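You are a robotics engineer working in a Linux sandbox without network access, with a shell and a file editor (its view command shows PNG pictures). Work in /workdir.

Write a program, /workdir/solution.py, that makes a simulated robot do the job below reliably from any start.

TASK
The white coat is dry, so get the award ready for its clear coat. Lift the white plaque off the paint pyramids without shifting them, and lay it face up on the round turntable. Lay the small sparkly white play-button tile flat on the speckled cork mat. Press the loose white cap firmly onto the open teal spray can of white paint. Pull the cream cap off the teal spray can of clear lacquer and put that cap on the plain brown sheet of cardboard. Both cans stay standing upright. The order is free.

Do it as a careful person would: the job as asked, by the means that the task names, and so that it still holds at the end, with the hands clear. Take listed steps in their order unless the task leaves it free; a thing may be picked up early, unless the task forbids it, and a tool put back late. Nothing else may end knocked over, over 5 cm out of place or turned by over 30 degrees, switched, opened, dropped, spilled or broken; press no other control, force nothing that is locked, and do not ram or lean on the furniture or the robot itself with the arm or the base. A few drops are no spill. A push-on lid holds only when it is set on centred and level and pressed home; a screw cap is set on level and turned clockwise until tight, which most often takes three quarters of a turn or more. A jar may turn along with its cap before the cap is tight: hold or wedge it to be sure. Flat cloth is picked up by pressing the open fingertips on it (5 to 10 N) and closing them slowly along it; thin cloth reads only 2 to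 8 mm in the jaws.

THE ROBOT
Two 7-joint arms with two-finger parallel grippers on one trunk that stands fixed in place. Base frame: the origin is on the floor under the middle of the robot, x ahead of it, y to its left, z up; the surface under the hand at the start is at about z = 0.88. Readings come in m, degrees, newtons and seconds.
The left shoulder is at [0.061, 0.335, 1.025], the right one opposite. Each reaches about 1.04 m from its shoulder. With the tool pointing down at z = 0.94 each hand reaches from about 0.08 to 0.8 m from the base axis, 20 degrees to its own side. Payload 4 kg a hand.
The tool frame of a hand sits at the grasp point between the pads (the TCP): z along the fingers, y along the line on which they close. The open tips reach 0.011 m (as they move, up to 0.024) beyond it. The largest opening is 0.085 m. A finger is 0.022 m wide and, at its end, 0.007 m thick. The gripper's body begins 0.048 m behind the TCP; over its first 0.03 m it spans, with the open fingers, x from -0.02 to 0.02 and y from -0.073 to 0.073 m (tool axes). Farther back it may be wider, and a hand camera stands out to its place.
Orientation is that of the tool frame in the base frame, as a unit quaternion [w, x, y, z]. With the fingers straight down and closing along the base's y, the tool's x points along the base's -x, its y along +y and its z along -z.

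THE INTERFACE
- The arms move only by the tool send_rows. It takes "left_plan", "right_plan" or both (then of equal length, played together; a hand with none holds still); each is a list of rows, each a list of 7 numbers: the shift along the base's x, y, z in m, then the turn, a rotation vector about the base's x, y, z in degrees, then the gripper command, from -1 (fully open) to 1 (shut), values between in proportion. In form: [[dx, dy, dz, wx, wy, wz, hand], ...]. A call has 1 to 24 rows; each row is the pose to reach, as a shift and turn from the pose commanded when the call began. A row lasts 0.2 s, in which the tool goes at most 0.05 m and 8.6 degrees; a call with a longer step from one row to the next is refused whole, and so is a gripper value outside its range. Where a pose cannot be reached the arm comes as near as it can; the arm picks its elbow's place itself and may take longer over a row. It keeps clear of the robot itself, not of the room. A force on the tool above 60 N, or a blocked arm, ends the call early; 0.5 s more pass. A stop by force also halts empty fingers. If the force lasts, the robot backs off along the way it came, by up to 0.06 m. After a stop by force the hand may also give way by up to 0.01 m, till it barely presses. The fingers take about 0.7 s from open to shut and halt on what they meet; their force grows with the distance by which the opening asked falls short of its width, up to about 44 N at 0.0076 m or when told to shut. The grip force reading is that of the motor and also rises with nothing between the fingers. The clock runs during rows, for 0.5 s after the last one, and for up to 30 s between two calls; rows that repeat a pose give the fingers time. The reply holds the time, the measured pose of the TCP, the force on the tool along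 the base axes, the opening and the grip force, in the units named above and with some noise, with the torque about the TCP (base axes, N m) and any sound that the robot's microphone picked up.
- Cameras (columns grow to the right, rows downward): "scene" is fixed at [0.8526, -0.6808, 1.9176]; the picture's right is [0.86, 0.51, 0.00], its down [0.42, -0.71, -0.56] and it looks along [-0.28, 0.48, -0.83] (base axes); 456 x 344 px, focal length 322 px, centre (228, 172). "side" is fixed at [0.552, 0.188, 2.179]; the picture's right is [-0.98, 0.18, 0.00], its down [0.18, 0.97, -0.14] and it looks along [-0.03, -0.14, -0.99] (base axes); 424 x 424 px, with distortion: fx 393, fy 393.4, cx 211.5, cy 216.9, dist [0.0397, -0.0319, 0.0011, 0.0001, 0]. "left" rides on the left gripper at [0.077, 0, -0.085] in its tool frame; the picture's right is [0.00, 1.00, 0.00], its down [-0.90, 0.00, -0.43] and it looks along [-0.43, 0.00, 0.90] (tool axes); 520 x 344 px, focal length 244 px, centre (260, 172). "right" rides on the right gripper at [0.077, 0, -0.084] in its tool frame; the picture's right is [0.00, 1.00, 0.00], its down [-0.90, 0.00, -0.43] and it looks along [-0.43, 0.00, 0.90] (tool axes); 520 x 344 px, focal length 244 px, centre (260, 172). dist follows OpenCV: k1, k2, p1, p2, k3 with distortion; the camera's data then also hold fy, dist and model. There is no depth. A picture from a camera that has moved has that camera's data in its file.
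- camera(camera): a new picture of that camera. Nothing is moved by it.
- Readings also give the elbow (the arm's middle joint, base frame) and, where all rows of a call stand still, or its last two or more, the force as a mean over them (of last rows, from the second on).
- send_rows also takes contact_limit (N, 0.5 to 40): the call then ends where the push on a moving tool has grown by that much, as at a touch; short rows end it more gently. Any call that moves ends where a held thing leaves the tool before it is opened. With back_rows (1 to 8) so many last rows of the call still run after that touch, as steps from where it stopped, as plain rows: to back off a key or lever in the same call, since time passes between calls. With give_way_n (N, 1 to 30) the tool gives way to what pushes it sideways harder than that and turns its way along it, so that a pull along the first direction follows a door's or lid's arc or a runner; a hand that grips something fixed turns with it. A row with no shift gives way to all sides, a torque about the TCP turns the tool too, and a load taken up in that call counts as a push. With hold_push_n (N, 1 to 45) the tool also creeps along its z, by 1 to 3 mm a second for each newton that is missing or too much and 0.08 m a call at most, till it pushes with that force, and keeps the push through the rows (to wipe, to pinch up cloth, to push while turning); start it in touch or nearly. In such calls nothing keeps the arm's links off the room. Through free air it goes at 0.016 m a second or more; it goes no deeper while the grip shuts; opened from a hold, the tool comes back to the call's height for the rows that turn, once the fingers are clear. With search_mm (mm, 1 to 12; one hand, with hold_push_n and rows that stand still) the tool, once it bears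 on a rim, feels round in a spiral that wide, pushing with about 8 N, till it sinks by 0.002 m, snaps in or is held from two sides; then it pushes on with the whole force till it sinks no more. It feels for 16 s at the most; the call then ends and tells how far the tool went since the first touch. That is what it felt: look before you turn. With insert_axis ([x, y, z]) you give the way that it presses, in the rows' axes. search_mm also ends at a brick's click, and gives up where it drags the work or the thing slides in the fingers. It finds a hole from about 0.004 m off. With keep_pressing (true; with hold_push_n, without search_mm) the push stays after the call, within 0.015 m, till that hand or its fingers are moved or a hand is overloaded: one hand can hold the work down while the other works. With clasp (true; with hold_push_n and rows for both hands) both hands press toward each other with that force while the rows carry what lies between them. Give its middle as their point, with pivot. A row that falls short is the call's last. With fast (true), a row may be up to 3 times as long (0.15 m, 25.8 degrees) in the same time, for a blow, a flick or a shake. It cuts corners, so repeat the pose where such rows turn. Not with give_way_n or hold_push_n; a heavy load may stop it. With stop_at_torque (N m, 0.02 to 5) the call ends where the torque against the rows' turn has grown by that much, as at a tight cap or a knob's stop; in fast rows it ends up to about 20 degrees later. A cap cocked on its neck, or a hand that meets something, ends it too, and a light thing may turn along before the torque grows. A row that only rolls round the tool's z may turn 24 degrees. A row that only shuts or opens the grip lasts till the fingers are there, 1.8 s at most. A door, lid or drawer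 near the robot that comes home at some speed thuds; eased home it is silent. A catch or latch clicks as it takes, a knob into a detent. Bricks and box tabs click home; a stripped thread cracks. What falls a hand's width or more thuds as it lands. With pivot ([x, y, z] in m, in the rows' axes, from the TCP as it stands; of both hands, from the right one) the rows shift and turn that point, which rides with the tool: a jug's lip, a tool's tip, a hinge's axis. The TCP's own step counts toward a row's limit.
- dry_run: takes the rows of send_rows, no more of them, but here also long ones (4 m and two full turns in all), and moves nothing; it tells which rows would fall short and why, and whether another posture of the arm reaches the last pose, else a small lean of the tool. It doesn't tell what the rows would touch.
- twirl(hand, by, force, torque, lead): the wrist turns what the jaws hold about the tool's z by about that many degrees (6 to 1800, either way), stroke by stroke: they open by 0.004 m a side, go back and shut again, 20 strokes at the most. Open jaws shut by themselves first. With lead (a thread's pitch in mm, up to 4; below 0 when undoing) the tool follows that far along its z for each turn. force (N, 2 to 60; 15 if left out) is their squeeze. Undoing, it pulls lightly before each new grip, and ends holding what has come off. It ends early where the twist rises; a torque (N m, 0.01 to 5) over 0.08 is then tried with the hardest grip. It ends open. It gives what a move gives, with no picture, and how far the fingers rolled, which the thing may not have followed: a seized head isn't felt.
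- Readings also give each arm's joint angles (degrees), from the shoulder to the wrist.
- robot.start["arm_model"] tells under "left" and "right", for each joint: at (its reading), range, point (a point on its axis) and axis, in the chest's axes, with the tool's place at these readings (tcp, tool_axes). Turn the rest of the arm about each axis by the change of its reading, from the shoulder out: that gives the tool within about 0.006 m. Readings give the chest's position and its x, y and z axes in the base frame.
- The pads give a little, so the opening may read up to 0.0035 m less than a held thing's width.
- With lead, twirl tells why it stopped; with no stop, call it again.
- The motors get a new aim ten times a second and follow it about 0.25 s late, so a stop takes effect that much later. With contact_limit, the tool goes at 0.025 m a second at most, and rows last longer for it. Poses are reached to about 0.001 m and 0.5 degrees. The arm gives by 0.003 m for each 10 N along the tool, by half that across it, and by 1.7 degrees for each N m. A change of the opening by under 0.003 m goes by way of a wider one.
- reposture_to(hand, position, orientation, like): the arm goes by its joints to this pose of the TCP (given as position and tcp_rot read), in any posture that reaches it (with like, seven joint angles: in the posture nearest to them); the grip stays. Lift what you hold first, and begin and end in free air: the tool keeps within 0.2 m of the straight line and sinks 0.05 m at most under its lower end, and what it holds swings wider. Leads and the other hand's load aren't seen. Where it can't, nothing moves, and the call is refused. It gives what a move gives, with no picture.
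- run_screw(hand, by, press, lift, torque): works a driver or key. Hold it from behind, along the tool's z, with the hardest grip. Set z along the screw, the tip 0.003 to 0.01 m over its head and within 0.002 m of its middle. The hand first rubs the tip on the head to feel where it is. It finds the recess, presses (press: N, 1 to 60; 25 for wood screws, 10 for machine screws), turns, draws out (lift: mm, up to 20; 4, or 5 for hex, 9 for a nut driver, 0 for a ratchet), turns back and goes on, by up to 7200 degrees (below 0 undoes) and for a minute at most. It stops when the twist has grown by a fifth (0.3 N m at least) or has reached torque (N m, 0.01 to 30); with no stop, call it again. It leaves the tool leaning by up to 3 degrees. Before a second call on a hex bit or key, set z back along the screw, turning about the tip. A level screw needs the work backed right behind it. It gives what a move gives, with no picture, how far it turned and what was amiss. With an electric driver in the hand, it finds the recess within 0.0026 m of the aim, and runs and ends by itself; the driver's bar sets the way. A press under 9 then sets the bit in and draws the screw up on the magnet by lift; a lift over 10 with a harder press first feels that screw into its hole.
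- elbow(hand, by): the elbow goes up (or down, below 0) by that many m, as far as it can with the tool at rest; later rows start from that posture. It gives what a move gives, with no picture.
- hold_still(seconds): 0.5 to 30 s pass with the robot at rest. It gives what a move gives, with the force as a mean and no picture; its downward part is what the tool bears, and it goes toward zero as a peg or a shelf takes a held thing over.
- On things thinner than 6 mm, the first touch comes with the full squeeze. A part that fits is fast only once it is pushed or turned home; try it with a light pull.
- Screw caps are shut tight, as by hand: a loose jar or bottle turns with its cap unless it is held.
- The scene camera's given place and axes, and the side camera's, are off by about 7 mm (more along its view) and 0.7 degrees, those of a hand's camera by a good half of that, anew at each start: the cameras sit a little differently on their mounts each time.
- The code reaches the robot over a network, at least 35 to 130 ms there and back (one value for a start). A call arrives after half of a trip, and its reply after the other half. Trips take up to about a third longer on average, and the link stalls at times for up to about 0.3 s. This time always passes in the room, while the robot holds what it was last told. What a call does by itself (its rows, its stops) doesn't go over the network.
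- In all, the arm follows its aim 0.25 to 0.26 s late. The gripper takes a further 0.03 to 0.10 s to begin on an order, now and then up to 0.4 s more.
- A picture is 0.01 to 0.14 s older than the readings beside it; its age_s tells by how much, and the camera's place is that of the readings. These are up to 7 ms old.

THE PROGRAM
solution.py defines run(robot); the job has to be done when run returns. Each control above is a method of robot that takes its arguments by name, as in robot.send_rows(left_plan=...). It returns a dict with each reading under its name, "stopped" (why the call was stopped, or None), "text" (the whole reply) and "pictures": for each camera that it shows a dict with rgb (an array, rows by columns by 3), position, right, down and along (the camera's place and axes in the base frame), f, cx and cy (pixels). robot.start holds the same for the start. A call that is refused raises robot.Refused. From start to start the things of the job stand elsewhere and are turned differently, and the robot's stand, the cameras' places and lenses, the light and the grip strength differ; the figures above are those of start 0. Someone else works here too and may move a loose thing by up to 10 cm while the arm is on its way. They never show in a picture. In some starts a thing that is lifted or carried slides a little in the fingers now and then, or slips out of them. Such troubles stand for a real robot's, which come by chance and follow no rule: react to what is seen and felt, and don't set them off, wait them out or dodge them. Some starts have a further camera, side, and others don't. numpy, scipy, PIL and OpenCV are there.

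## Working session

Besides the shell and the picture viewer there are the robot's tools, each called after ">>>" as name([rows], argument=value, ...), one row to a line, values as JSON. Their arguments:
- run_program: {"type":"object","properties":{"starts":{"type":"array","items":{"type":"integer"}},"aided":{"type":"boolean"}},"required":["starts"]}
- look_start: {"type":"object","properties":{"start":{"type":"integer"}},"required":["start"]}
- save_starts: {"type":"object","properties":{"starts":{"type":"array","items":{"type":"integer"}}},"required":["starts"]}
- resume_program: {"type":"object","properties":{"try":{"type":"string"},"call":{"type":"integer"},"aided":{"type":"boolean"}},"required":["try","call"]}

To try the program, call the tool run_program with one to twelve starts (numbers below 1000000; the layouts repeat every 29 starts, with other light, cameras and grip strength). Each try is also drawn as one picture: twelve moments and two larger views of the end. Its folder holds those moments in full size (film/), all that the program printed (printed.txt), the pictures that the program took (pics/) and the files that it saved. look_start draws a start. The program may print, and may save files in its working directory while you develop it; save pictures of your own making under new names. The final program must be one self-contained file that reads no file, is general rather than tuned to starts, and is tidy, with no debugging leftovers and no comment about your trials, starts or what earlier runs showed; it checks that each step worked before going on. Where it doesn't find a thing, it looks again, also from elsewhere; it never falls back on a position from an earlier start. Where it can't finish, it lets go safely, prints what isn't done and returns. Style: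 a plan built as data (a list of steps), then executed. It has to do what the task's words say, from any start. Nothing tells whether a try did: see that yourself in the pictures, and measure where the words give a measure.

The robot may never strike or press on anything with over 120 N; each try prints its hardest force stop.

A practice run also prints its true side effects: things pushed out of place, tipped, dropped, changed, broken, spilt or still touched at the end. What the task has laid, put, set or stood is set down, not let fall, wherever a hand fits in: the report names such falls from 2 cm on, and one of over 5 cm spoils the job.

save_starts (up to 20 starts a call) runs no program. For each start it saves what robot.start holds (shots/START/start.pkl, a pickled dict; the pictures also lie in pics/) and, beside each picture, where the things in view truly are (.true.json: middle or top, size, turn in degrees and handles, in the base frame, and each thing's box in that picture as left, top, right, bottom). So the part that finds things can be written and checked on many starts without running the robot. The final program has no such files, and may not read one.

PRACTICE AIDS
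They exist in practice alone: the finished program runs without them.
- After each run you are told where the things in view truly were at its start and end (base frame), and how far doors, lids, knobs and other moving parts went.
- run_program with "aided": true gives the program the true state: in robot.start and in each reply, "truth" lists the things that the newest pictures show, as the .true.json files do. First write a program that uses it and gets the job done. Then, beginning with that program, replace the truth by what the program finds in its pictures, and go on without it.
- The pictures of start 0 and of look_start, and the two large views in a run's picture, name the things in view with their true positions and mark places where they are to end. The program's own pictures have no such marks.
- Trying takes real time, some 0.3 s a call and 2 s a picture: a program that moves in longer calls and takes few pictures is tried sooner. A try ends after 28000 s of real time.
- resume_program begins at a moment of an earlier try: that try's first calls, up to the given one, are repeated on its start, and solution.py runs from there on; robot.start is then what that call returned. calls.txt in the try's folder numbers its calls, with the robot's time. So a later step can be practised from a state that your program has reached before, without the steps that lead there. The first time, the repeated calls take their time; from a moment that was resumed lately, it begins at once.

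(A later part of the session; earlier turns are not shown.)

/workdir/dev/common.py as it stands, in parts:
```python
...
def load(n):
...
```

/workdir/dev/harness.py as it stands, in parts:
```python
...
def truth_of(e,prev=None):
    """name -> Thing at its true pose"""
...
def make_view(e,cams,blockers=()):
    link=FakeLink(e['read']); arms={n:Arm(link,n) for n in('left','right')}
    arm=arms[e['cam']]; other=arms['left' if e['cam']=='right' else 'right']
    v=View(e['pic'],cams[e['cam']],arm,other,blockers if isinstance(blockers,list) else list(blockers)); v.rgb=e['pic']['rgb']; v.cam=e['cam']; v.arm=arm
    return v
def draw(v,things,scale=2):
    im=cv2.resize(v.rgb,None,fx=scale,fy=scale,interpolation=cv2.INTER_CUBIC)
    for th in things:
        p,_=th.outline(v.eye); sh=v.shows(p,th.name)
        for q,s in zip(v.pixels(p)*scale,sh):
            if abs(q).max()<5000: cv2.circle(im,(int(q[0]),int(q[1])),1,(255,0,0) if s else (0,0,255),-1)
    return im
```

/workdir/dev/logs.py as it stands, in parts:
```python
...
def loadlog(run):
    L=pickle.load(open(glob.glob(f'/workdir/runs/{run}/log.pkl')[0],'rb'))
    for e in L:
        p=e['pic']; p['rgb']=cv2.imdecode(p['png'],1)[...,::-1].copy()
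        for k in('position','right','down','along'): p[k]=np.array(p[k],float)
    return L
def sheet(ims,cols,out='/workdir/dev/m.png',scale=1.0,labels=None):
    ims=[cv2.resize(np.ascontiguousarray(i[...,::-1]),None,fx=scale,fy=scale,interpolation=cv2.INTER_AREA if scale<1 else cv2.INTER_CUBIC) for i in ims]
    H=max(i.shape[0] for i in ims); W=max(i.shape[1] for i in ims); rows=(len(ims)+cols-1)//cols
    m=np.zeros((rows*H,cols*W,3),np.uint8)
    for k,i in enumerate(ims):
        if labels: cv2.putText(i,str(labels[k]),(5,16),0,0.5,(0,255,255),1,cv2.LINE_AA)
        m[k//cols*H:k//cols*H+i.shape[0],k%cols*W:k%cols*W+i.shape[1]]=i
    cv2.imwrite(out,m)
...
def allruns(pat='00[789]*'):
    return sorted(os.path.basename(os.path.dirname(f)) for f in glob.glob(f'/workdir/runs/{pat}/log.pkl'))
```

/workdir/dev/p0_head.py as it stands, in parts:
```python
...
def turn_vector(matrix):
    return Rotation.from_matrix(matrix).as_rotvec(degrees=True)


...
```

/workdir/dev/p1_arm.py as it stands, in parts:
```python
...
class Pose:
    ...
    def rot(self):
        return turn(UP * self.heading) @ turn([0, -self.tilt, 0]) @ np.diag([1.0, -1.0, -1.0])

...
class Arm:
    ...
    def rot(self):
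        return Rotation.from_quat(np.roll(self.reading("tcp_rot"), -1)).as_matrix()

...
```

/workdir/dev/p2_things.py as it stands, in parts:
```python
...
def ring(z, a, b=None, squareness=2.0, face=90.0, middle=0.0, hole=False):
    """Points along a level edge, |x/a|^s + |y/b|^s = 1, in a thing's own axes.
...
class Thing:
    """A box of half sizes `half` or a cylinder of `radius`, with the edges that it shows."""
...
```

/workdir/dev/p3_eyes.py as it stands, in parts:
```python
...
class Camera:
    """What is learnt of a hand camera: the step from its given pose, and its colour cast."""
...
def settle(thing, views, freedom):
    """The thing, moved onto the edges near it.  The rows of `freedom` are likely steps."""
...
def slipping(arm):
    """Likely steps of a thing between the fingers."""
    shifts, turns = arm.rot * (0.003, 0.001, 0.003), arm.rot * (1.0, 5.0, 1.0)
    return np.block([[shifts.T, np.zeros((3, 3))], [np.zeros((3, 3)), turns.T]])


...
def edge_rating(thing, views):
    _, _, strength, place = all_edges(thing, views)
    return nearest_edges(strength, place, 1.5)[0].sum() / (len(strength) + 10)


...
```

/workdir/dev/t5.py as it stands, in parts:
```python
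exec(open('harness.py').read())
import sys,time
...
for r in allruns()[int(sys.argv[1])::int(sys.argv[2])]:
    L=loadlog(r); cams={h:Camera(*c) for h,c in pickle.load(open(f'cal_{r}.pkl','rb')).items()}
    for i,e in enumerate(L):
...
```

```bash
cd /workdir/dev; python3 logs.py 008_start3 "range(0,12)" 3 1.0; ls ../runs/008_start3 ../runs/008_start3/film; cut -c1-230 ../runs/008_start3/trace.txt | sed -n 20,140p
```

```text
../runs/008_start3:
calls.txt
film
film.png
log.pkl
pics
printed.txt
solution.py
trace.txt

../runs/008_start3/film:
00_0s.png
01_12s.png
02_31s.png
03_43s.png
04_57s.png
05_69s.png
06_90s.png
07_102s.png
08_117s.png
09_133s.png
10_163s.png
11_173s.png
  27.7 R go<take<lay_plaque n1 p[0.6115, -0.0336, 1.0131] F[0.0, 1.3, -0.1] T[0.03, -0.04, 0.0] op0.0563 J[26, 44, 4, 47, -10, 85, 67]  
#13 camera right take<look<look<take<lay_plaque plaque
  28.6 R go<close_on<take<lay_plaque n1 p[0.6108, -0.0313, 0.9978] F[0.1, -0.5, 0.1] T[-0.02, -0.02, 0.0] op0.0563 J[26, 44, 3, 49, -10, 82, 67]  
  31.0 R feel<close_on<take<lay_plaque n9 p[0.6117, -0.0239, 0.9526] F[0.6, -0.7, 0.0] T[0.02, 0.01, -0.03] op0.0563 J[26, 45, 3, 54, -10, 76, 67]  
  31.8 R go<trim<close_on<take<lay_plaque n1 p[0.6118, -0.0239, 0.9528] F[-0.6, -0.4, -0.6] T[-0.02, 0.0, 0.0] op0.0563 J[26, 45, 3, 55, -10, 76, 67]  
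#14 camera right take<close_on<take<lay_plaque plaque
  33.0 R set_opening<close_on<take<lay_plaque n2 p[0.6118, -0.024, 0.9529] F[-0.1, 0.6, 0.7] T[0.01, 0.0, 0.02] op0.0363 J[26, 45, 3, 55, -10, 76, 67]  
  34.2 R set_opening<close_on<take<lay_plaque n2 p[0.6118, -0.024, 0.953] F[-0.1, 0.4, -0.1] T[0.0, -0.01, -0.01] op0.0316 J[26, 45, 3, 55, -10, 76, 67]  
  35.9 R go<lay<lay_plaque n4 p[0.6121, -0.0248, 0.9785] F[0.3, -0.2, -2.0] T[-0.04, -0.15, -0.01] op0.0316 J[26, 45, 3, 51, -9, 80, 67]  
#15 camera right take<look_in_hand<check_load<lay<lay_plaque plaque [painted plaque [0.539, -0.023, 0.936]->[0.539, -0.023, 0.962] yaw -90.0 tilt 0]
  39.7 R go<travel<carry<lay<lay_plaque n15 p[0.4834, -0.2516, 0.9647] F[0.4, -0.9, -1.5] T[0.02, -0.16, -0.05] op0.0316 J[7, 20, 4, 97, -10, 62, 91]  
#16 camera right take<look_in_hand<check_load<carry<lay<lay_plaque plaque [painted plaque [0.539, -0.023, 0.962]->[0.41, -0.25, 0.949] yaw -90.0 tilt 0]
#17 camera right take<look<look<carry<lay<lay_plaque turntable
  40.7 R go<set_down<lay<lay_plaque n1 p[0.4836, -0.2508, 0.946] F[0.8, -0.1, -2.0] T[0.0, -0.16, 0.02] op0.0316 J[7, 21, 3, 99, -11, 58, 91]  
  43.0 R feel<set_down<lay<lay_plaque n12 p[0.4841, -0.2512, 0.9348] F[-1.3, 0.1, -0.9] T[0.13, -0.17, -0.04] op0.0316 J[7, 22, 3, 100, -11, 57, 92]  stopped in row 8 (right hand): the force on the tool changed by as much as was a
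  44.1 R set_opening<let_go<set_down<lay<lay_plaque n2 p[0.4841, -0.2513, 0.9348] F[-0.3, -0.1, 0.2] T[0.02, 0.01, 0.02] op0.054 J[7, 22, 3, 100, -11, 57, 92]  
  45.3 R go<let_go<set_down<lay<lay_plaque n3 p[0.4843, -0.257, 0.9743] F[0.6, 0.3, 0.2] T[-0.02, -0.01, 0.03] op0.054 J[6, 19, 3, 96, -10, 63, 91]  
  46.3 R go<let_go<set_down<lay<lay_plaque n2 p[0.4832, -0.2664, 1.0338] F[-0.1, 0.3, -0.5] T[0.03, -0.03, 0.0] op0.0853 J[5, 16, 3, 89, -9, 73, 91]  
#18 camera right take<look<look<lay<lay_plaque plaque [painted plaque [0.41, -0.25, 0.949]->[0.411, -0.25, 0.918] yaw -90.0 tilt 0]
  51.2 R go<travel<park n20 p[0.3197, -0.5634, 1.2103] F[0.2, 0.2, 0.5] T[0.0, 0.01, 0.03] op0.0853 J[-18, -5, 23, 82, 0, 88, 11]  
  52.2 R go<travel<park n2 p[0.2994, -0.6, 1.21] F[0.1, 0.3, -0.2] T[0.05, 0.01, -0.01] op0.0853 J[-21, -4, 25, 82, 1, 87, 2]  
  56.1 L go<travel<take<press_cap_on n13 p[0.3766, 0.2044, 1.0136] F[0.4, 0.7, -0.1] T[0.0, 0.0, 0.0] op0.0852 J[-17, 3, -39, 111, 2, 58, 0]  
#19 camera left take<look<look<take<press_cap_on white cap
  57.0 L go<take<press_cap_on n1 p[0.3818, 0.2025, 0.9745] F[0.3, 0.0, -1.0] T[0.0, 0.03, 0.01] op0.0852 J[-18, 8, -43, 115, 7, 51, -6]  
#20 camera left take<look<look<take<press_cap_on white cap
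  57.9 L go<close_on<take<press_cap_on n1 p[0.3832, 0.2023, 0.9589] F[0.1, -0.5, -0.2] T[0.01, 0.0, 0.0] op0.0852 J[-17, 9, -43, 117, 9, 48, -8]  
  60.2 L feel<close_on<take<press_cap_on n9 p[0.3899, 0.2003, 0.9148] F[0.1, 0.1, -0.4] T[0.02, 0.03, -0.02] op0.0852 J[-12, 15, -40, 120, 16, 40, -15]  
  61.0 L go<trim<close_on<take<press_cap_on n1 p[0.3897, 0.2004, 0.9147] F[-0.3, -0.1, 0.3] T[0.0, 0.0, 0.0] op0.0852 J[-12, 15, -40, 120, 16, 40, -15]  
  61.8 L go<trim<close_on<take<press_cap_on n1 p[0.39, 0.2003, 0.9161] F[1.3, 0.1, 0.0] T[0.0, 0.0, -0.02] op0.0852 J[-12, 15, -40, 120, 15, 40, -15]  
#21 camera left take<close_on<take<press_cap_on white cap
  63.1 L set_opening<close_on<take<press_cap_on n2 p[0.39, 0.2002, 0.9161] F[0.9, -0.1, -0.8] T[-0.03, 0.0, 0.02] op0.0671 J[-12, 15, -40, 120, 15, 40, -15]  
  64.3 L set_opening<close_on<take<press_cap_on n2 p[0.39, 0.2003, 0.9163] F[-0.7, 0.3, -0.2] T[0.01, 0.01, -0.02] op0.0649 J[-12, 15, -40, 120, 15, 40, -15]  
  65.5 L go<press_cap_on n3 p[0.3899, 0.2001, 0.9461] F[0.4, -0.9, -0.2] T[0.03, -0.04, 0.04] op0.0649 J[-15, 12, -41, 117, 11, 46, -10]  
#22 camera left take<look_in_hand<check_load<press_cap_on white cap [spray can capW [0.39, 0.2, 0.905]->[0.39, 0.2, 0.935] yaw -90.0 tilt 0]
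  69.3 L go<travel<carry<press_cap_on n15 p[0.5637, 0.3024, 1.1321] F[0.2, -0.3, 0.1] T[-0.01, -0.01, -0.01] op0.0639 J[-19, 24, -36, 64, 13, 86, 5]  
#23 camera left take<look_in_hand<check_load<carry<press_cap_on white cap [spray can capW [0.39, 0.2, 0.935]->[0.561, 0.303, 1.12] yaw -78.0 tilt 1]
#24 camera left take<look<look<carry<press_cap_on white can
  70.9 L go<press_cap_on n4 p[0.6276, 0.2971, 1.1331] F[-1.1, -0.1, 0.7] T[0.02, -0.01, -0.02] op0.0639 J[-12, 34, -33, 48, 17, 93, 6]  
#25 camera left take<look_in_hand<check_load<press_cap_on white cap [spray can capW [0.561, 0.303, 1.12]->[0.625, 0.298, 1.122] yaw -78.0 tilt 0]
  72.3 L go<trim<press_cap_on n3 p[0.626, 0.2979, 1.1014] F[-1.0, 0.5, -0.7] T[0.01, 0.01, 0.02] op0.0639 J[-14, 34, -35, 55, 18, 87, 4]  
  73.1 L go<trim<press_cap_on n1 p[0.6273, 0.2966, 1.1023] F[-0.3, -0.3, 0.0] T[-0.01, 0.02, -0.01] op0.0639 J[-14, 34, -35, 54, 18, 87, 4]  
  74.3 L go<press_cap_on n3 p[0.6274, 0.2962, 1.0852] F[0.5, -0.2, -0.2] T[0.01, 0.03, 0.02] op0.0639 J[-14, 34, -35, 58, 18, 84, 4]  
  78.0 L feel<press_cap_on n17 p[0.6281, 0.296, 1.0727] F[0.3, -0.3, 0.8] T[-0.03, -0.24, 0.01] op0.0639 J[-15, 33, -35, 61, 18, 81, 4] snap stopped in row 15 (left hand): the force on the tool changed by as much as was asked; the
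  79.3 L set_opening<let_go<press_cap_on n2 p[0.6278, 0.2959, 1.0722] F[0.0, 0.0, 0.3] T[-0.01, 0.02, 0.01] op0.0851 J[-15, 34, -34, 60, 18, 82, 4]  
  80.5 L go<let_go<press_cap_on n3 p[0.6222, 0.2976, 1.1124] F[1.0, -1.2, 0.6] T[-0.04, 0.0, -0.01] op0.0851 J[-14, 33, -34, 54, 17, 89, 5]  
  81.5 L go<let_go<press_cap_on n2 p[0.6132, 0.3013, 1.1708] F[0.3, -0.6, -0.4] T[0.01, -0.01, 0.05] op0.0851 J[-11, 33, -33, 42, 17, 99, 6]  
#26 camera left take<look<look<press_cap_on white can [spray can capW [0.625, 0.298, 1.122]->[0.624, 0.298, 1.061] yaw -78.0 tilt 0]
  84.7 L go<travel<park n11 p[0.2989, 0.5999, 1.2099] F[0.1, -0.8, 0.4] T[0.05, 0.04, 0.04] op0.0851 J[-57, -3, -7, 81, -1, 87, 5]  
  89.0 L go<travel<take<lay_tile n17 p[0.5235, 0.1386, 0.9991] F[0.6, 1.0, -0.2] T[0.01, -0.01, 0.01] op0.0851 J[-2, 35, -44, 76, 23, 78, -47]  
#27 camera left take<look<look<take<lay_tile tile
  90.1 L go<take<lay_tile n1 p[0.5238, 0.1375, 0.9585] F[0.0, -0.6, 0.0] T[-0.01, 0.03, 0.0] op0.0851 J[-2, 37, -42, 80, 25, 72, -48]  
#28 camera left take<look<look<take<lay_tile tile
  91.0 L go<close_on<take<lay_tile n1 p[0.5233, 0.1379, 0.9431] F[0.0, -0.2, 0.4] T[-0.01, 0.01, -0.02] op0.0851 J[-1, 38, -42, 82, 25, 70, -48]  
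  93.4 L feel<close_on<take<lay_tile n9 p[0.5234, 0.1387, 0.898] F[0.1, 0.3, 0.7] T[0.02, -0.02, 0.01] op0.0851 J[-1, 41, -41, 86, 28, 64, -51]  
  94.1 L go<trim<close_on<take<lay_tile n1 p[0.5235, 0.1389, 0.898] F[0.1, 0.3, 0.5] T[0.03, -0.01, 0.0] op0.0851 J[-1, 41, -41, 86, 28, 64, -51]  
#29 camera left take<close_on<take<lay_tile tile
  95.4 L set_opening<close_on<take<lay_tile n2 p[0.5235, 0.1389, 0.8981] F[0.4, 0.0, 0.7] T[0.01, 0.02, 0.02] op0.0691 J[-1, 41, -41, 86, 28, 64, -51]  
  96.6 L set_opening<close_on<take<lay_tile n2 p[0.5235, 0.1389, 0.8982] F[-0.5, 0.0, 0.4] T[-0.01, -0.02, 0.0] op0.0649 J[-1, 41, -41, 86, 28, 64, -51]  
  98.0 L go<lay<lay_tile n4 p[0.5231, 0.1391, 0.929] F[0.4, -0.3, -0.5] T[-0.03, -0.03, -0.01] op0.0649 J[-2, 38, -42, 83, 26, 68, -49]  
#30 camera left take<look_in_hand<check_load<lay<lay_tile tile [opal play button [0.524, 0.139, 0.883]->[0.524, 0.139, 0.914] yaw 6.0 tilt 0]
 101.8 L go<travel<carry<lay<lay_tile n13 p[0.4051, 0.429, 0.9333] F[-0.1, -0.6, -0.6] T[0.02, -0.01, 0.0] op0.0649 J[-50, 21, -44, 110, 17, 56, -17]  
#31 camera left take<look_in_hand<check_load<carry<lay<lay_tile tile [opal play button [0.524, 0.139, 0.914]->[0.405, 0.429, 0.918] yaw 15.0 tilt 0]
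#32 camera left take<look<look<carry<lay<lay_tile mat
 102.8 L go<set_down<lay<lay_tile n1 p[0.4062, 0.4289, 0.9145] F[0.6, 0.7, -0.1] T[0.01, 0.01, -0.02] op0.0649 J[-48, 22, -42, 111, 19, 53, -18]  
 105.0 L feel<set_down<lay<lay_tile n12 p[0.4059, 0.4289, 0.9033] F[0.1, -0.2, -0.4] T[0.02, -0.01, -0.01] op0.0649 J[-48, 24, -43, 113, 20, 51, -20]  stopped in row 8 (left hand): the force on the tool changed by as much as was a
 106.2 L set_opening<let_go<set_down<lay<lay_tile n2 p[0.4059, 0.4289, 0.9033] F[0.9, -0.1, 0.4] T[-0.01, -0.03, 0.0] op0.0848 J[-48, 24, -43, 113, 20, 51, -20]  
 107.3 L go<let_go<set_down<lay<lay_tile n3 p[0.406, 0.4287, 0.9434] F[0.2, -0.1, -0.6] T[0.0, 0.0, 0.04] op0.0848 J[-50, 20, -45, 109, 16, 58, -16]  
 108.3 L go<let_go<set_down<lay<lay_tile n2 p[0.4078, 0.4288, 1.0028] F[0.7, 0.1, -0.2] T[-0.03, 0.04, 0.04] op0.0848 J[-53, 15, -46, 102, 12, 68, -12]  
#33 camera left take<look<look<lay<lay_tile tile [opal play button [0.405, 0.429, 0.918]->[0.407, 0.429, 0.888] yaw 15.0 tilt 0]
 111.5 L go<travel<park n11 p[0.3, 0.6008, 1.2093] F[-0.3, 0.1, 0.1] T[-0.01, -0.01, -0.04] op0.0848 J[-77, -3, -25, 81, -3, 86, 6]  
 116.7 L go<travel<take<take_can<pull_cap_off n20 p[0.6767, -0.2442, 1.2083] F[0.5, -0.7, 0.4] T[-0.01, 0.02, -0.01] op0.0848 J[-128, -50, -121, 25, -58, 65, 15]  
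 117.7 L go<travel<take<take_can<pull_cap_off n2 p[0.6917, -0.2574, 1.136] F[-0.9, -0.9, 1.5] T[0.03, 0.05, 0.0] op0.0848 J[-124, -53, -124, 36, -59, 54, 22]  
#34 camera left take<look<look<take<take_can<pull_cap_off lacquer can
 121.2 L go<take<take_can<pull_cap_off n4 p[0.6912, -0.2592, 0.9888] F[-0.6, 0.7, -0.4] T[-0.01, 0.0, -0.06] op0.0848 J[-111, -66, -122, 80, -159, 41, 114]  
#35 camera left take<look<look<take<take_can<pull_cap_off lacquer can
 122.2 L go<take<take_can<pull_cap_off n1 p[0.7195, -0.2856, 0.9791] F[0.1, -0.3, -1.0] T[0.02, 0.01, 0.02] op0.0848 J[-114, -69, -123, 70, -158, 36, 111]  
#36 camera left take<look<look<take<take_can<pull_cap_off lacquer can
 123.1 L go<close_on<take<take_can<pull_cap_off n1 p[0.7297, -0.2956, 0.9762] F[-0.8, 0.0, -0.5] T[0.05, -0.01, 0.02] op0.0848 J[-116, -70, -125, 66, -157, 33, 111]  
 125.5 L feel<close_on<take<take_can<pull_cap_off n9 p[0.7629, -0.3251, 0.967] F[0.2, 0.4, 0.1] T[-0.02, 0.0, -0.02] op0.0848 J[-121, -74, -127, 52, -152, 26, 105]  
 126.3 L go<trim<close_on<take<take_can<pull_cap_off n1 p[0.7627, -0.3251, 0.9674] F[0.6, -0.8, 0.2] T[-0.02, 0.0, -0.01] op0.0848 J[-121, -74, -127, 52, -152, 26, 105]  
#37 camera left take<close_on<take<take_can<pull_cap_off lacquer can
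 127.6 L set_opening<close_on<take<take_can<pull_cap_off n2 p[0.7627, -0.3251, 0.9675] F[-0.2, -1.0, -0.2] T[-0.03, -0.02, 0.02] op0.0702 J[-121, -74, -127, 52, -152, 26, 105]  
 129.3 L set_opening<close_on<take<take_can<pull_cap_off n2 p[0.7624, -0.3253, 0.9677] F[-0.8, 0.2, -0.2] T[0.01, 0.01, 0.01] op0.0653 J[-121, -74, -127, 52, -152, 26, 105]  
 133.0 R go<travel<take<pull_cap_off n14 p[0.7188, -0.2994, 1.1566] F[-0.6, 0.6, 0.8] T[-0.02, 0.0, -0.01] op0.0853 J[12, 32, 2, 49, 17, 75, -40]  
#38 camera right take<look<look<take<pull_cap_off cream cap
 134.0 R go<take<pull_cap_off n1 p[0.7355, -0.3098, 1.1215] F[0.7, 0.3, -1.5] T[-0.03, -0.02, 0.01] op0.0853 J[11, 34, 2, 52, 17, 70, -40]  
#39 camera right take<look<look<take<pull_cap_off cream cap
 135.1 R go<close_on<take<pull_cap_off n1 p[0.7415, -0.3132, 1.1089] F[-0.1, -0.8, -0.8] T[-0.01, 0.01, 0.01] op0.0853 J[10, 34, 2, 53, 17, 68, -41]  
 137.4 R feel<close_on<take<pull_cap_off n9 p[0.7615, -0.3255, 1.0687] F[0.2, 0.0, 0.5] T[-0.03, 0.02, 0.0] op0.0853 J[9, 38, 3, 55, 16, 63, -40]  
 138.2 R go<trim<close_on<take<pull_cap_off n1 p[0.7613, -0.3253, 1.0693] F[0.8, 0.7, -0.5] T[0.02, 0.02, 0.02] op0.0853 J[9, 37, 3, 55, 16, 63, -40]  
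#40 camera right take<close_on<take<pull_cap_off cream cap
 139.7 R set_opening<close_on<take<pull_cap_off n2 p[0.7614, -0.3253, 1.0689] F[0.1, -0.6, 0.0] T[0.01, -0.04, 0.02] op0.0671 J[9, 37, 3, 55, 16, 63, -41]  
 140.9 R set_opening<close_on<take<pull_cap_off n2 p[0.7615, -0.3248, 1.0693] F[-0.2, 0.2, 0.2] T[-0.03, 0.02, 0.03] op0.0651 J[9, 37, 3, 55, 16, 63, -40]  
 143.1 R go<pull_cap_off n8 p[0.7614, -0.3254, 1.0927] F[0.7, 0.1, -0.3] T[0.0, 0.03, 0.0] op0.0651 J[9, 37, 3, 51, 16, 67, -39] pop 
 144.5 R go<pull_cap_off n4 p[0.761, -0.325, 1.1383] F[-0.4, 0.0, 0.4] T[-0.02, -0.03, 0.01] op0.0651 J[8, 38, 2, 41, 15, 75, -36]  
#41 camera right take<look_in_hand<check_load<pull_cap_off cream cap [spray can cap [0.762, -0.325, 1.061]->[0.762, -0.325, 1.13] yaw 71.0 tilt 0]
 145.8 L set_opening<let_go<pull_cap_off n2 p[0.7622, -0.325, 0.9674] F[-1.0, -0.1, -0.1] T[0.01, 0.03, -0.01] op0.0853 J[-121, -74, -127, 52, -152, 26, 105]  
 147.0 L go<let_go<pull_cap_off n3 p[0.7334, -0.2989, 0.9761] F[0.1, 0.1, 0.7] T[0.0, -0.01, 0.04] op0.0853 J[-116, -71, -125, 65, -156, 32, 110]  
 148.0 L go<let_go<pull_cap_off n2 p[0.6914, -0.258, 0.989] F[0.0, -1.4, -0.2] T[-0.01, -0.03, 0.01] op0.0853 J[-111, -66, -122, 80, -158, 41, 113]  
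 154.5 L go<travel<park<pull_cap_off n20 p[0.4084, 0.3369, 1.2082] F[0.1, -0.3, -1.4] T[0.01, 0.0, 0.01] op0.0853 J[-112, 23, -147, 101, -139, -74, 127]  
 156.3 L go<travel<park<pull_cap_off n6 p[0.3004, 0.5994, 1.2102] F[0.2, -0.7, -0.5] T[0.06, 0.03, 0.01] op0.0853 J[-115, 31, -117, 80, -140, -100, 143]  
 157.1 R go<lay<pull_cap_off n1 p[0.7612, -0.3248, 1.1378] F[-0.1, -0.3, -0.3] T[0.01, -0.03, 0.0] op0.0651 J[8, 38, 2, 41, 15, 75, -36]  
#42 camera right take<look_in_hand<check_load<lay<pull_cap_off cream cap
 162.7 R go<travel<carry<lay<pull_cap_off n20 p[0.5096, -0.5338, 1.0658] F[0.9, -0.4, -1.3] T[0.01, 0.01, 0.04] op0.0003 J[-17, 6, 8, 104, -3, 40, 3] thud stopped in row 20 (right hand): the held thing left the tool; the commanded
#43 camera right take None [spray can cap [0.762, -0.325, 1.13]->[0.643, -0.547, 0.906] yaw 74.0 tilt 179]
 164.3 L  n0 p[0.3011, 0.5997, 1.2103] F[0.3, -0.8, -0.1] T[0.01, -0.01, 0.0] op0.0853 J[-115, 31, -117, 80, -140, -100, 143]  
 164.3 R  n0 p[0.5095, -0.5334, 1.0671] F[-0.2, 0.3, 0.1] T[-0.01, 0.0, -0.03] op0.0003 J[-17, 5, 8, 104, -3, 40, 3]  
#44 camera right take None
 166.2 L set_opening n2 p[0.2994, 0.5994, 1.2104] F[0.2, 0.1, 0.2] T[0.01, -0.02, 0.02] op0.0853 J[-115, 31, -118, 80, -140, -100, 143]  
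 167.2 L go n2 p[0.2847, 0.5847, 1.2878] F[0.1, 0.7, 0.5] T[-0.03, -0.03, -0.02] op0.0853 J[-113, 26, -119, 64, -141, -112, 148]  
 168.2 L go<travel<park n2 p[0.3006, 0.6, 1.2105] F[0.4, 0.0, 0.0] T[0.06, -0.01, 0.01] op0.0853 J[-114, 31, -117, 80, -140, -100, 143]  
 170.0 R set_opening n2 p[0.5095, -0.5334, 1.0672] F[1.1, -0.3, -0.8] T[-0.03, -0.01, -0.03] op0.0846 J[-17, 5, 8, 104, -3, 40, 3]  
 171.0 R go n2 p[0.4726, -0.5173, 1.1367] F[-0.2, -0.1, -0.5] T[0.01, -0.03, 0.0] op0.0846 J[-17, -1, 7, 99, 0, 52, 1]  
 172.9 R go<travel<park n6 p[0.2996, -0.5986, 1.2122] F[-0.2, -0.5, 0.5] T[0.03, -0.03, 0.01] op0.0846 J[-26, -4, 20, 82, 0, 86, 2]  
```

View /workdir/dev/m.png

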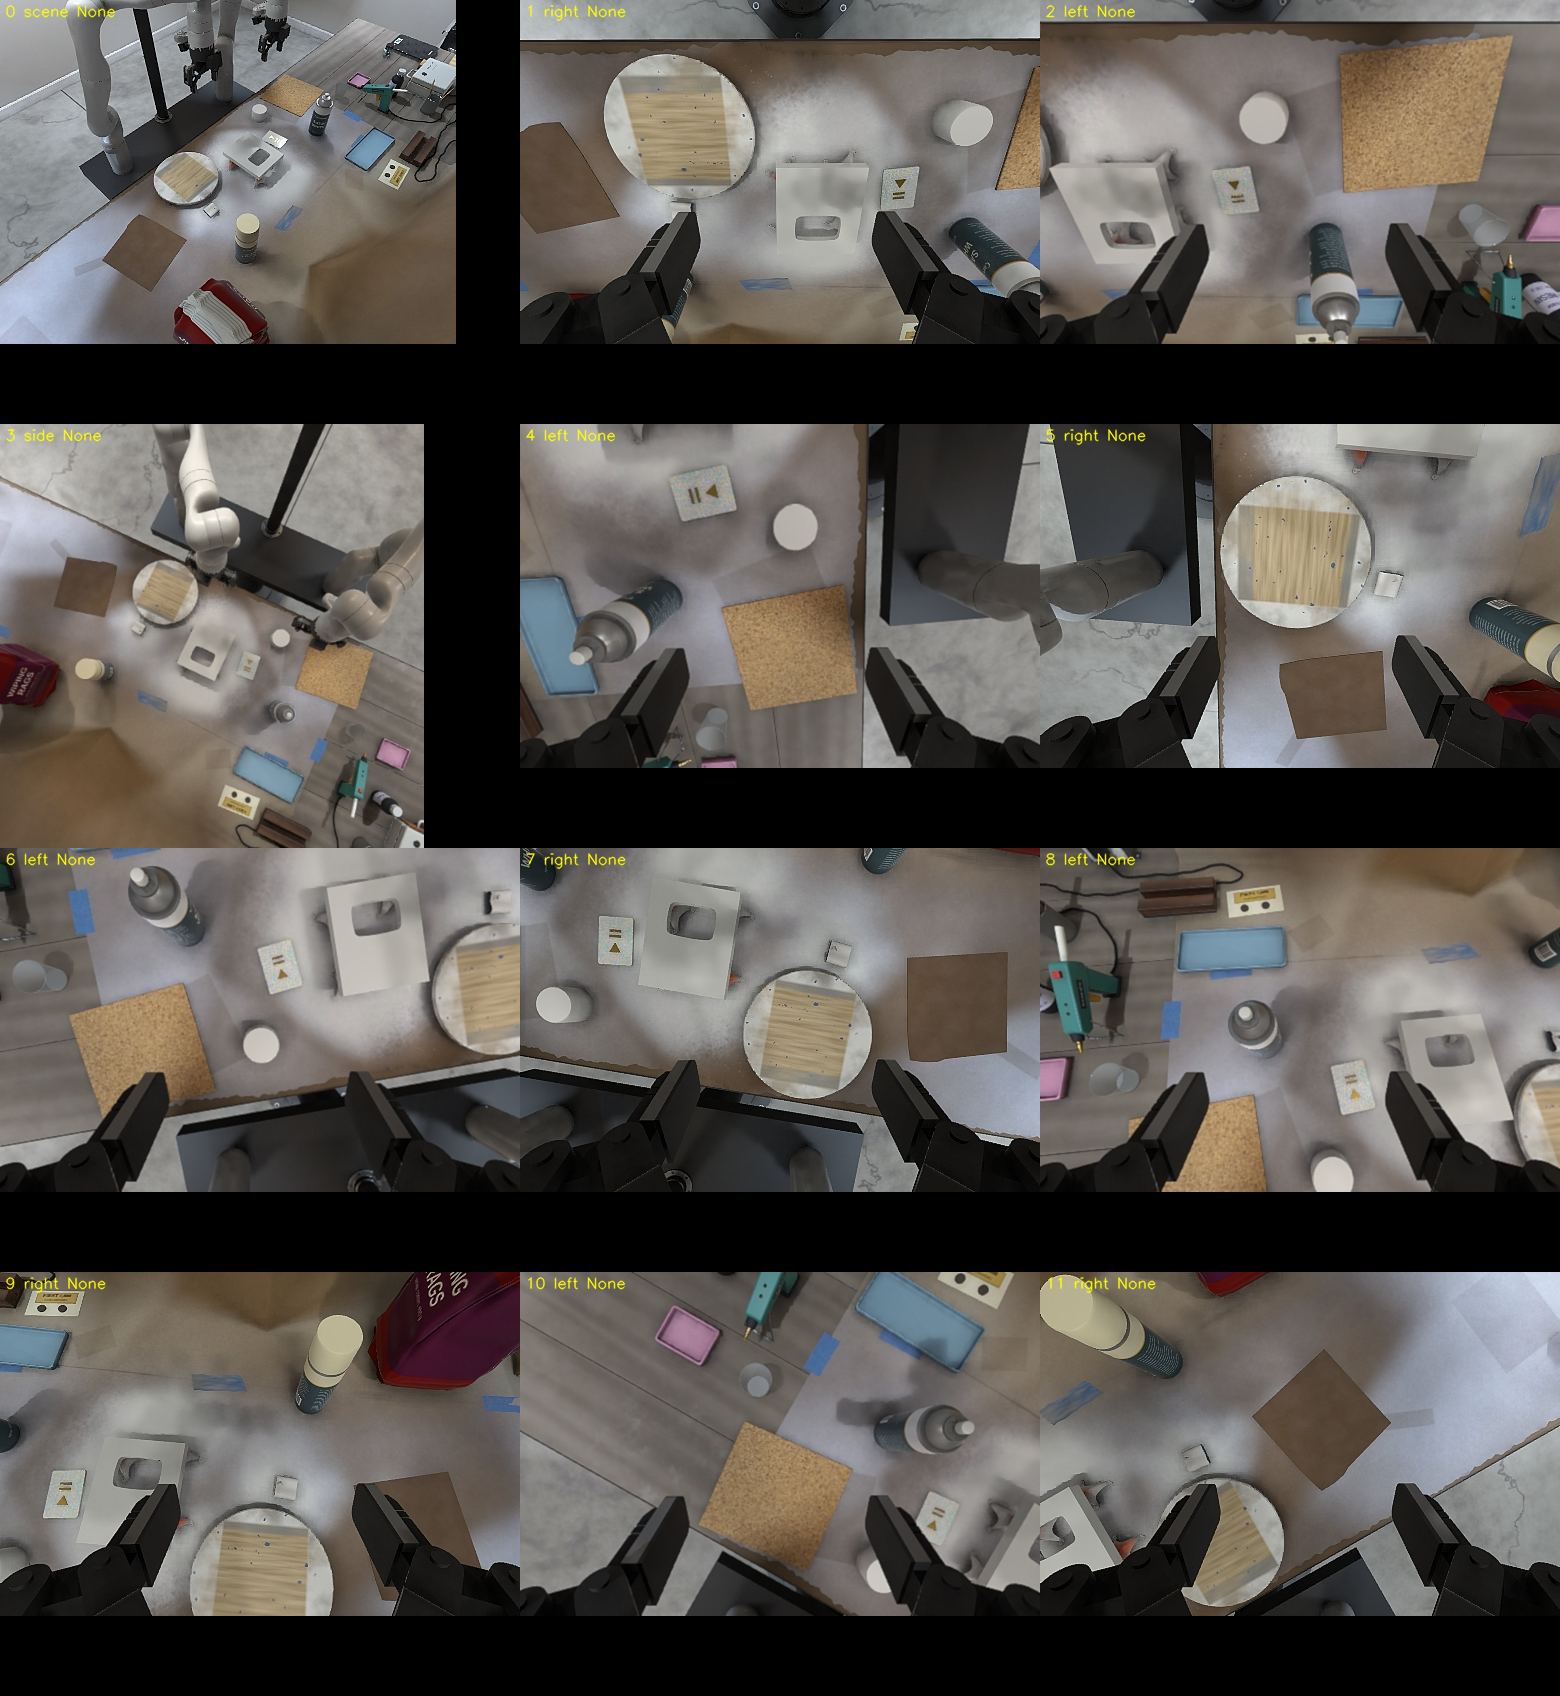

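```bash
cd /workdir/dev; cat > v1.py <<'E'
from logs import *
ims=[];lab=[]
for r,idx in (('008_start3',[15,22,23,24,25,30,41,43]),):
    L=loadlog(r)
    for i in idx: ims.append(L[i]['pic']['rgb']); lab.append(f"{r[4:]} {i} {L[i]['tag']}")
for r in ('008_start15','008_start17','008_start26','008_start41','008_start8'):
    L=loadlog(r)
    for i,e in enumerate(L):
        if e['who']=='take' and e['cam'] in('left','right') and L[i-1]['who']=='take': ims.append(e['pic']['rgb']); lab.append(f"{r[4:]} {i}")
sheet(ims[:15],3,labels=lab)
E
python3 v1.py; grep -h "left the tool" ../runs/00[5678]*/trace.txt | cut -c1-170
```

```text
  68.2 L go<travel<carry<press_cap_on n11 p[0.4845, 0.151, 1.1305] F[0.6, -0.5, -0.3] T[-0.03, 0.01, 0.01] op0.0001 J[21, 14, 0, 74, -2, 83, 18] thud stopped in row 11 (l
 171.3 R go<travel<carry<lay<pull_cap_off n20 p[0.4598, -0.6882, 1.1482] F[0.3, 0.2, 0.7] T[0.0, 0.0, 0.01] op0.0002 J[-70, 12, -31, 83, 1, 56, 9] thud stopped in row 20 
 103.2 L go<travel<carry<lay<lay_tile n15 p[0.2713, 0.3431, 0.9332] F[-1.2, -1.1, 0.2] T[-0.01, -0.01, 0.03] op0.0001 J[-23, -3, -17, 133, -2, 50, 2]  stopped in row 9 (l
 166.9 R go<travel<carry<lay<pull_cap_off n20 p[0.2973, -0.5507, 1.0995] F[1.7, -1.4, -1.2] T[0.01, 0.17, -0.09] op0.0 J[-19, -3, -5, 107, 30, 76, -94] thud stopped in ro
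 110.2 L go<travel<carry<lay<lay_tile n13 p[0.4768, 0.3462, 0.929] F[0.0, -0.4, 0.9] T[0.0, 0.0, 0.02] op0.0 J[6, 21, 11, 102, -4, 55, 94]  stopped in row 13 (left hand):
 162.7 R go<travel<carry<lay<pull_cap_off n20 p[0.5096, -0.5338, 1.0658] F[0.9, -0.4, -1.3] T[0.01, 0.01, 0.04] op0.0003 J[-17, 6, 8, 104, -3, 40, 3] thud stopped in row 
 104.1 L go<lay<lay_tile n4 p[0.3569, 0.1926, 0.9272] F[0.4, -0.3, 0.1] T[0.02, 0.05, -0.04] op0.0 J[57, 13, 39, 118, -10, 51, 67]  stopped in row 4 (left hand): the held
```

View /workdir/dev/m.png

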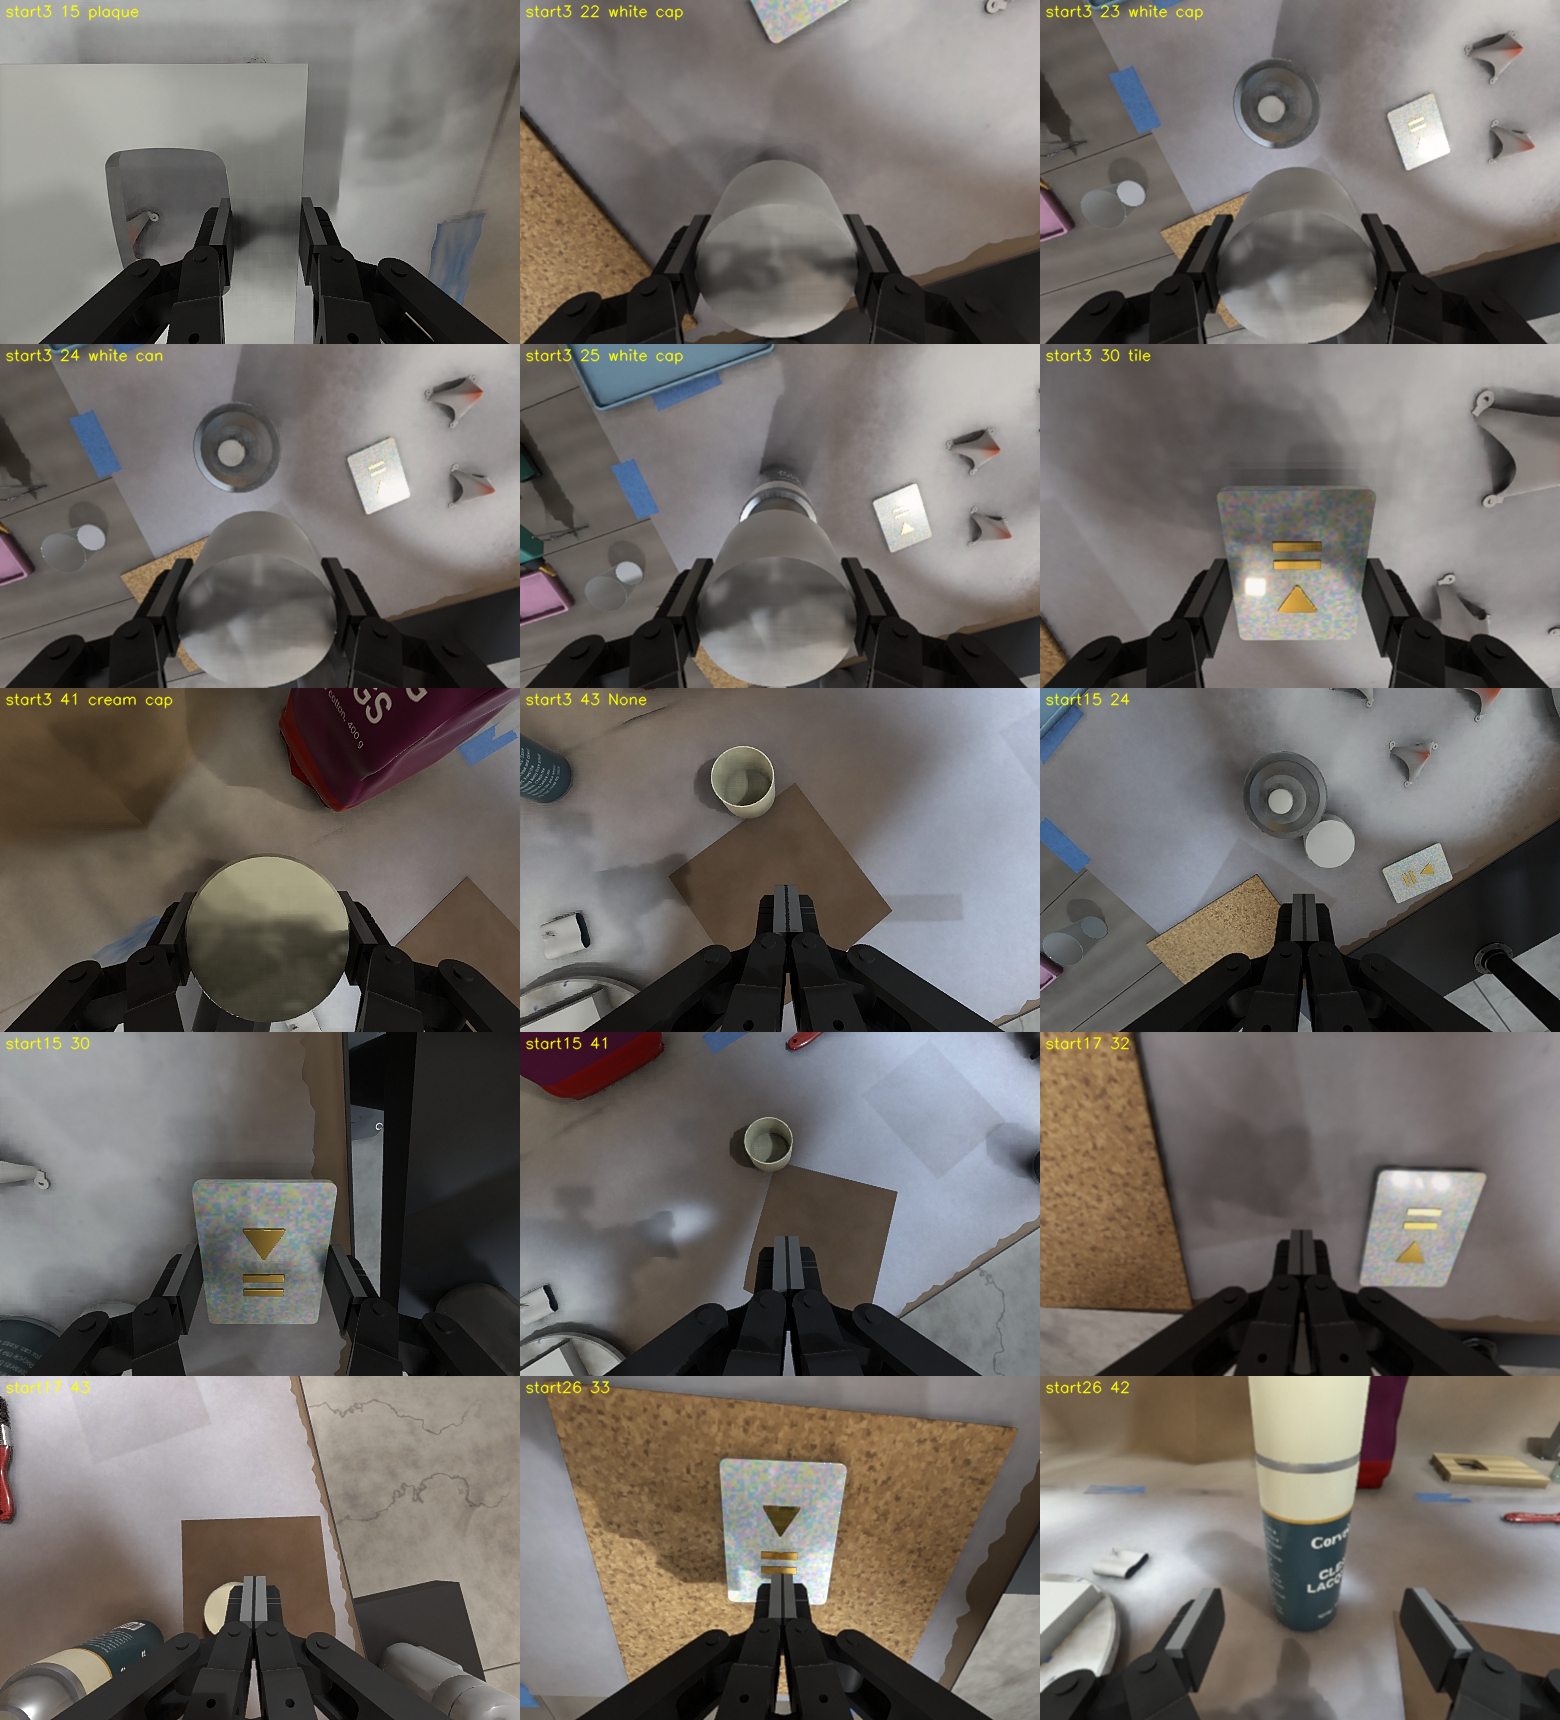

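```bash
cd /workdir/dev; export OMP_NUM_THREADS=1 OPENBLAS_NUM_THREADS=1; cat > t6.py <<'E'
exec(open('harness.py').read())
cv2.setNumThreads(1)
S=[]
for r in allruns():
    L=loadlog(r); cams={h:Camera(*c) for h,c in pickle.load(open(f'cal_{r}.pkl','rb')).items()}
    for i,e in enumerate(L):
        n=e['tag']
        if n!='white cap' or not('look_in_hand' in e['who'] or 'close_on' in e['who']): continue
        T=truth_of(e)
        if n in T and T[n].tilt<1: S.append((make_view(e,cams,[]),T[n]))
print(len(S))
for rt,zt,rb,rw in [(0.0312,0.05,0.0318,0.0315),(0.0312,0.05,0.0325,0.0325),(0.0318,0.05,0.0325,0.0325),(0.0322,0.05,0.0325,0.0325),(0.0325,0.05,0.0325,0.0325),(0.0318,0.05,0.033,0.0325),(0.0312,0.05,0.033,0.032),(0.0318,0.05,0.0322,0.032),(0.0315,0.05,0.0325,0.032)]:
    out=[]
    for v,t in S:
        th=Thing('white cap',(0,0),rw,0.05,[ring(zt,rt),ring(0,rb,face=-90)],t.patches,t.foot,t.rot)
        F=slipping(v.arm)
        g=settle(settle(th,[v],F[:3]),[v],F[:3]); g2=settle(g,[v],F)
        R=v.arm.rot; 
        out.append([*((g.foot-t.foot)@R*1000),(g.foot-t.foot)[2]*1000,edge_rating(g,[v]),turn_vector(g2.rot@g.rot.T)@R[:,1],edge_rating(g2,[v])])
    o=np.array(out); print(rt,zt,rb,rw,'med',np.median(o,0).round(2),'sd',o.std(0).round(2))
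E
python3 t6.py; python3 - <<'E'
import pickle,numpy as np
Z=[]
for n in range(40):
    s=pickle.load(open(f'/workdir/shots/{n}/start.pkl','rb')); Z.append(list(s['left_position'])+list(s['right_position'])+list(s['left_tcp_rot']))
Z=np.array(Z); print(Z.min(0),Z.max(0))
E
```

```text
51
0.0312 0.05 0.0318 0.0315 med [ 0.23 -0.85 -0.73  0.91  0.52  1.36  0.54] sd [1.68 0.86 0.92 1.26 0.04 1.26 0.03]
0.0312 0.05 0.0325 0.0325 med [-0.95 -0.78  0.2  -0.26  0.54  1.28  0.6 ] sd [1.19 0.86 0.67 0.83 0.04 0.75 0.04]
0.0318 0.05 0.0325 0.0325 med [-1.15 -0.86  0.8  -0.86  0.53  1.93  0.57] sd [1.56 0.86 0.84 1.24 0.04 1.21 0.04]
0.0322 0.05 0.0325 0.0325 med [-1.53 -0.82  1.26 -1.48  0.52  2.11  0.56] sd [1.79 0.89 1.07 1.6  0.05 1.43 0.03]
0.0325 0.05 0.0325 0.0325 med [-1.71 -0.89  1.67 -1.87  0.52  0.9   0.55] sd [1.98 0.86 1.2  1.84 0.05 1.5  0.03]
0.0318 0.05 0.033 0.0325 med [-1.54 -0.85  1.05 -1.14  0.52  1.59  0.56] sd [1.49 0.86 0.76 1.13 0.04 1.17 0.03]
0.0312 0.05 0.033 0.032 med [-0.8  -0.75  0.17 -0.35  0.52  0.94  0.55] sd [1.35 0.88 0.72 0.93 0.04 1.13 0.04]
0.0318 0.05 0.0322 0.032 med [-0.68 -0.86  0.44 -0.32  0.52  0.96  0.54] sd [1.77 0.85 1.   1.45 0.05 1.3  0.04]
0.0315 0.05 0.0325 0.032 med [-0.52 -0.83  0.25 -0.25  0.52  1.36  0.55] sd [1.57 0.86 0.8  1.14 0.04 1.29 0.04]
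[ 0.3143  0.0826  1.1718  0.3144 -0.2323  1.1717  0.      0.      1.
  0.    ] [ 0.4067  0.2786  1.2399  0.4568 -0.0527  1.2428  0.      0.      1.
  0.    ]
```

```bash
cd /workdir/dev; export OMP_NUM_THREADS=1 OPENBLAS_NUM_THREADS=1; cat > t6.py <<'E'
exec(open('harness.py').read())
cv2.setNumThreads(1)
ims=[]
for r in allruns():
    L=loadlog(r); cams={h:Camera(*c) for h,c in pickle.load(open(f'cal_{r}.pkl','rb')).items()}; out=[]
    for i,e in enumerate(L):
        n=e['tag']
        if n not in('white cap','cream cap','tile') or not('look_in_hand' in e['who'] or 'close_on' in e['who']): continue
        T=truth_of(e)
        if n in T and T[n].tilt<1:
            v,t=make_view(e,cams,[]),T[n]
            th=t if n=='tile' else Thing('white cap',(0,0),.0325,0.05,[ring(.05,.0312),ring(0,.0325,face=-90)],t.patches,t.foot,t.rot)
            F=slipping(v.arm); g=settle(settle(th,[v],F[:3]*[[1],[3],[1]]),[v],F[:3]); R=v.arm.rot
            out.append('%s%s %.1f/%.1f'%(n[0],'o' if 'close_on' in e['who'] else '',((g.foot-t.foot)@R*1000)[1],((t.foot-v.arm.position)@R*1000)[1]))
            if n=='white cap' and len(out)==3 and len(ims)<4: ims.append(draw(v,[g],3)[400:,420:1140])
    print(r,*out,sep=' | ')
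sheet(ims,2)
E
python3 t6.py
```

```text
007_start0 | wo -1.5/0.8 | w -1.5/-0.4 | to -1.1/-0.3 | t -0.6/-0.6 | t -1.5/0.1 | co 0.4/0.5 | c 0.3/0.2
007_start12 | wo -0.4/-0.6 | w -0.9/0.1 | w -0.4/-0.5 | w -0.8/-0.1 | to -0.5/-0.2 | t -0.8/0.2 | t -1.5/-0.1 | co 0.7/0.2 | c 0.9/0.2
007_start7 | wo -0.3/0.2 | w 0.3/-0.5 | w -0.7/0.1 | w -0.2/-0.2 | to -1.4/-0.2 | t -1.0/-0.3 | t -0.9/0.0
007_start9 | wo -1.5/0.6 | w -1.8/0.1 | w -1.8/0.5 | w -2.2/0.1 | to -1.5/1.2 | t -1.8/-0.0 | t -1.9/0.2 | co 0.2/-0.4 | c 0.6/-0.1
008_start14 | wo -0.6/0.3 | w -0.6/-0.4 | w -1.0/0.1 | w -1.5/0.6 | to -0.6/-0.2 | t -0.6/0.1 | t 0.0/-0.2 | co 0.7/-0.6 | c 0.3/-0.1 | c 0.4/-0.3 | c 0.1/-0.1
008_start15 | wo -0.8/0.2 | w -1.2/0.2 | to -0.5/-0.2 | t -0.7/0.3 | co 0.7/-0.1 | c 1.0/-0.4 | c 0.8/-0.3
008_start17 | wo -0.1/0.4 | w -0.3/-0.3 | w -0.3/-0.5 | w -0.9/0.1 | to -1.6/1.2 | t -2.0/0.4 | co 0.2/-0.1
008_start23 | wo 0.3/-0.1 | w 0.1/0.2 | w 0.6/-0.3 | w 0.0/0.3 | to 0.6/-0.1 | t 0.5/0.2 | t 0.2/0.2
008_start26 | wo -1.2/-0.9 | w -1.6/0.1 | w -1.0/-0.5 | w -1.5/0.1 | to 0.6/-0.3 | t -0.2/0.4
008_start28 | wo -0.5/0.1 | w -0.9/-0.1 | w -0.7/-0.1 | w -0.3/-0.2 | to -0.2/0.3 | t 0.2/-0.2 | t -0.5/0.4
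008_start3 | wo -0.8/0.2 | w -0.4/-0.1 | w -0.6/-0.1 | to -1.0/-0.1 | t -1.5/0.2 | t -1.3/-0.1 | co 0.3/-0.5 | c 1.0/-0.3 | c 0.9/-0.1
008_start36 | wo -1.4/-0.8 | w -1.2/-0.5 | w -1.4/0.6 | w -1.5/-0.1 | to 0.3/-0.5 | t -0.1/0.4 | t 0.0/-0.1 | co 1.3/0.2 | c 0.8/-0.5 | c 1.2/-0.3 | c 0.2/-0.2
008_start41 | wo 1.4/-0.4 | w 1.2/-0.5 | w 1.0/0.2 | w 1.6/-0.1 | to 1.1/1.0 | co -0.2/0.5 | c -0.7/0.4 | c -0.2/-0.4 | c -0.5/0.4
008_start8 | wo -1.6/-1.1 | w -1.8/0.1 | w -1.8/-0.2 | w -1.7/0.0 | to -0.6/0.3 | t -1.4/0.5 | t -1.7/0.8
```

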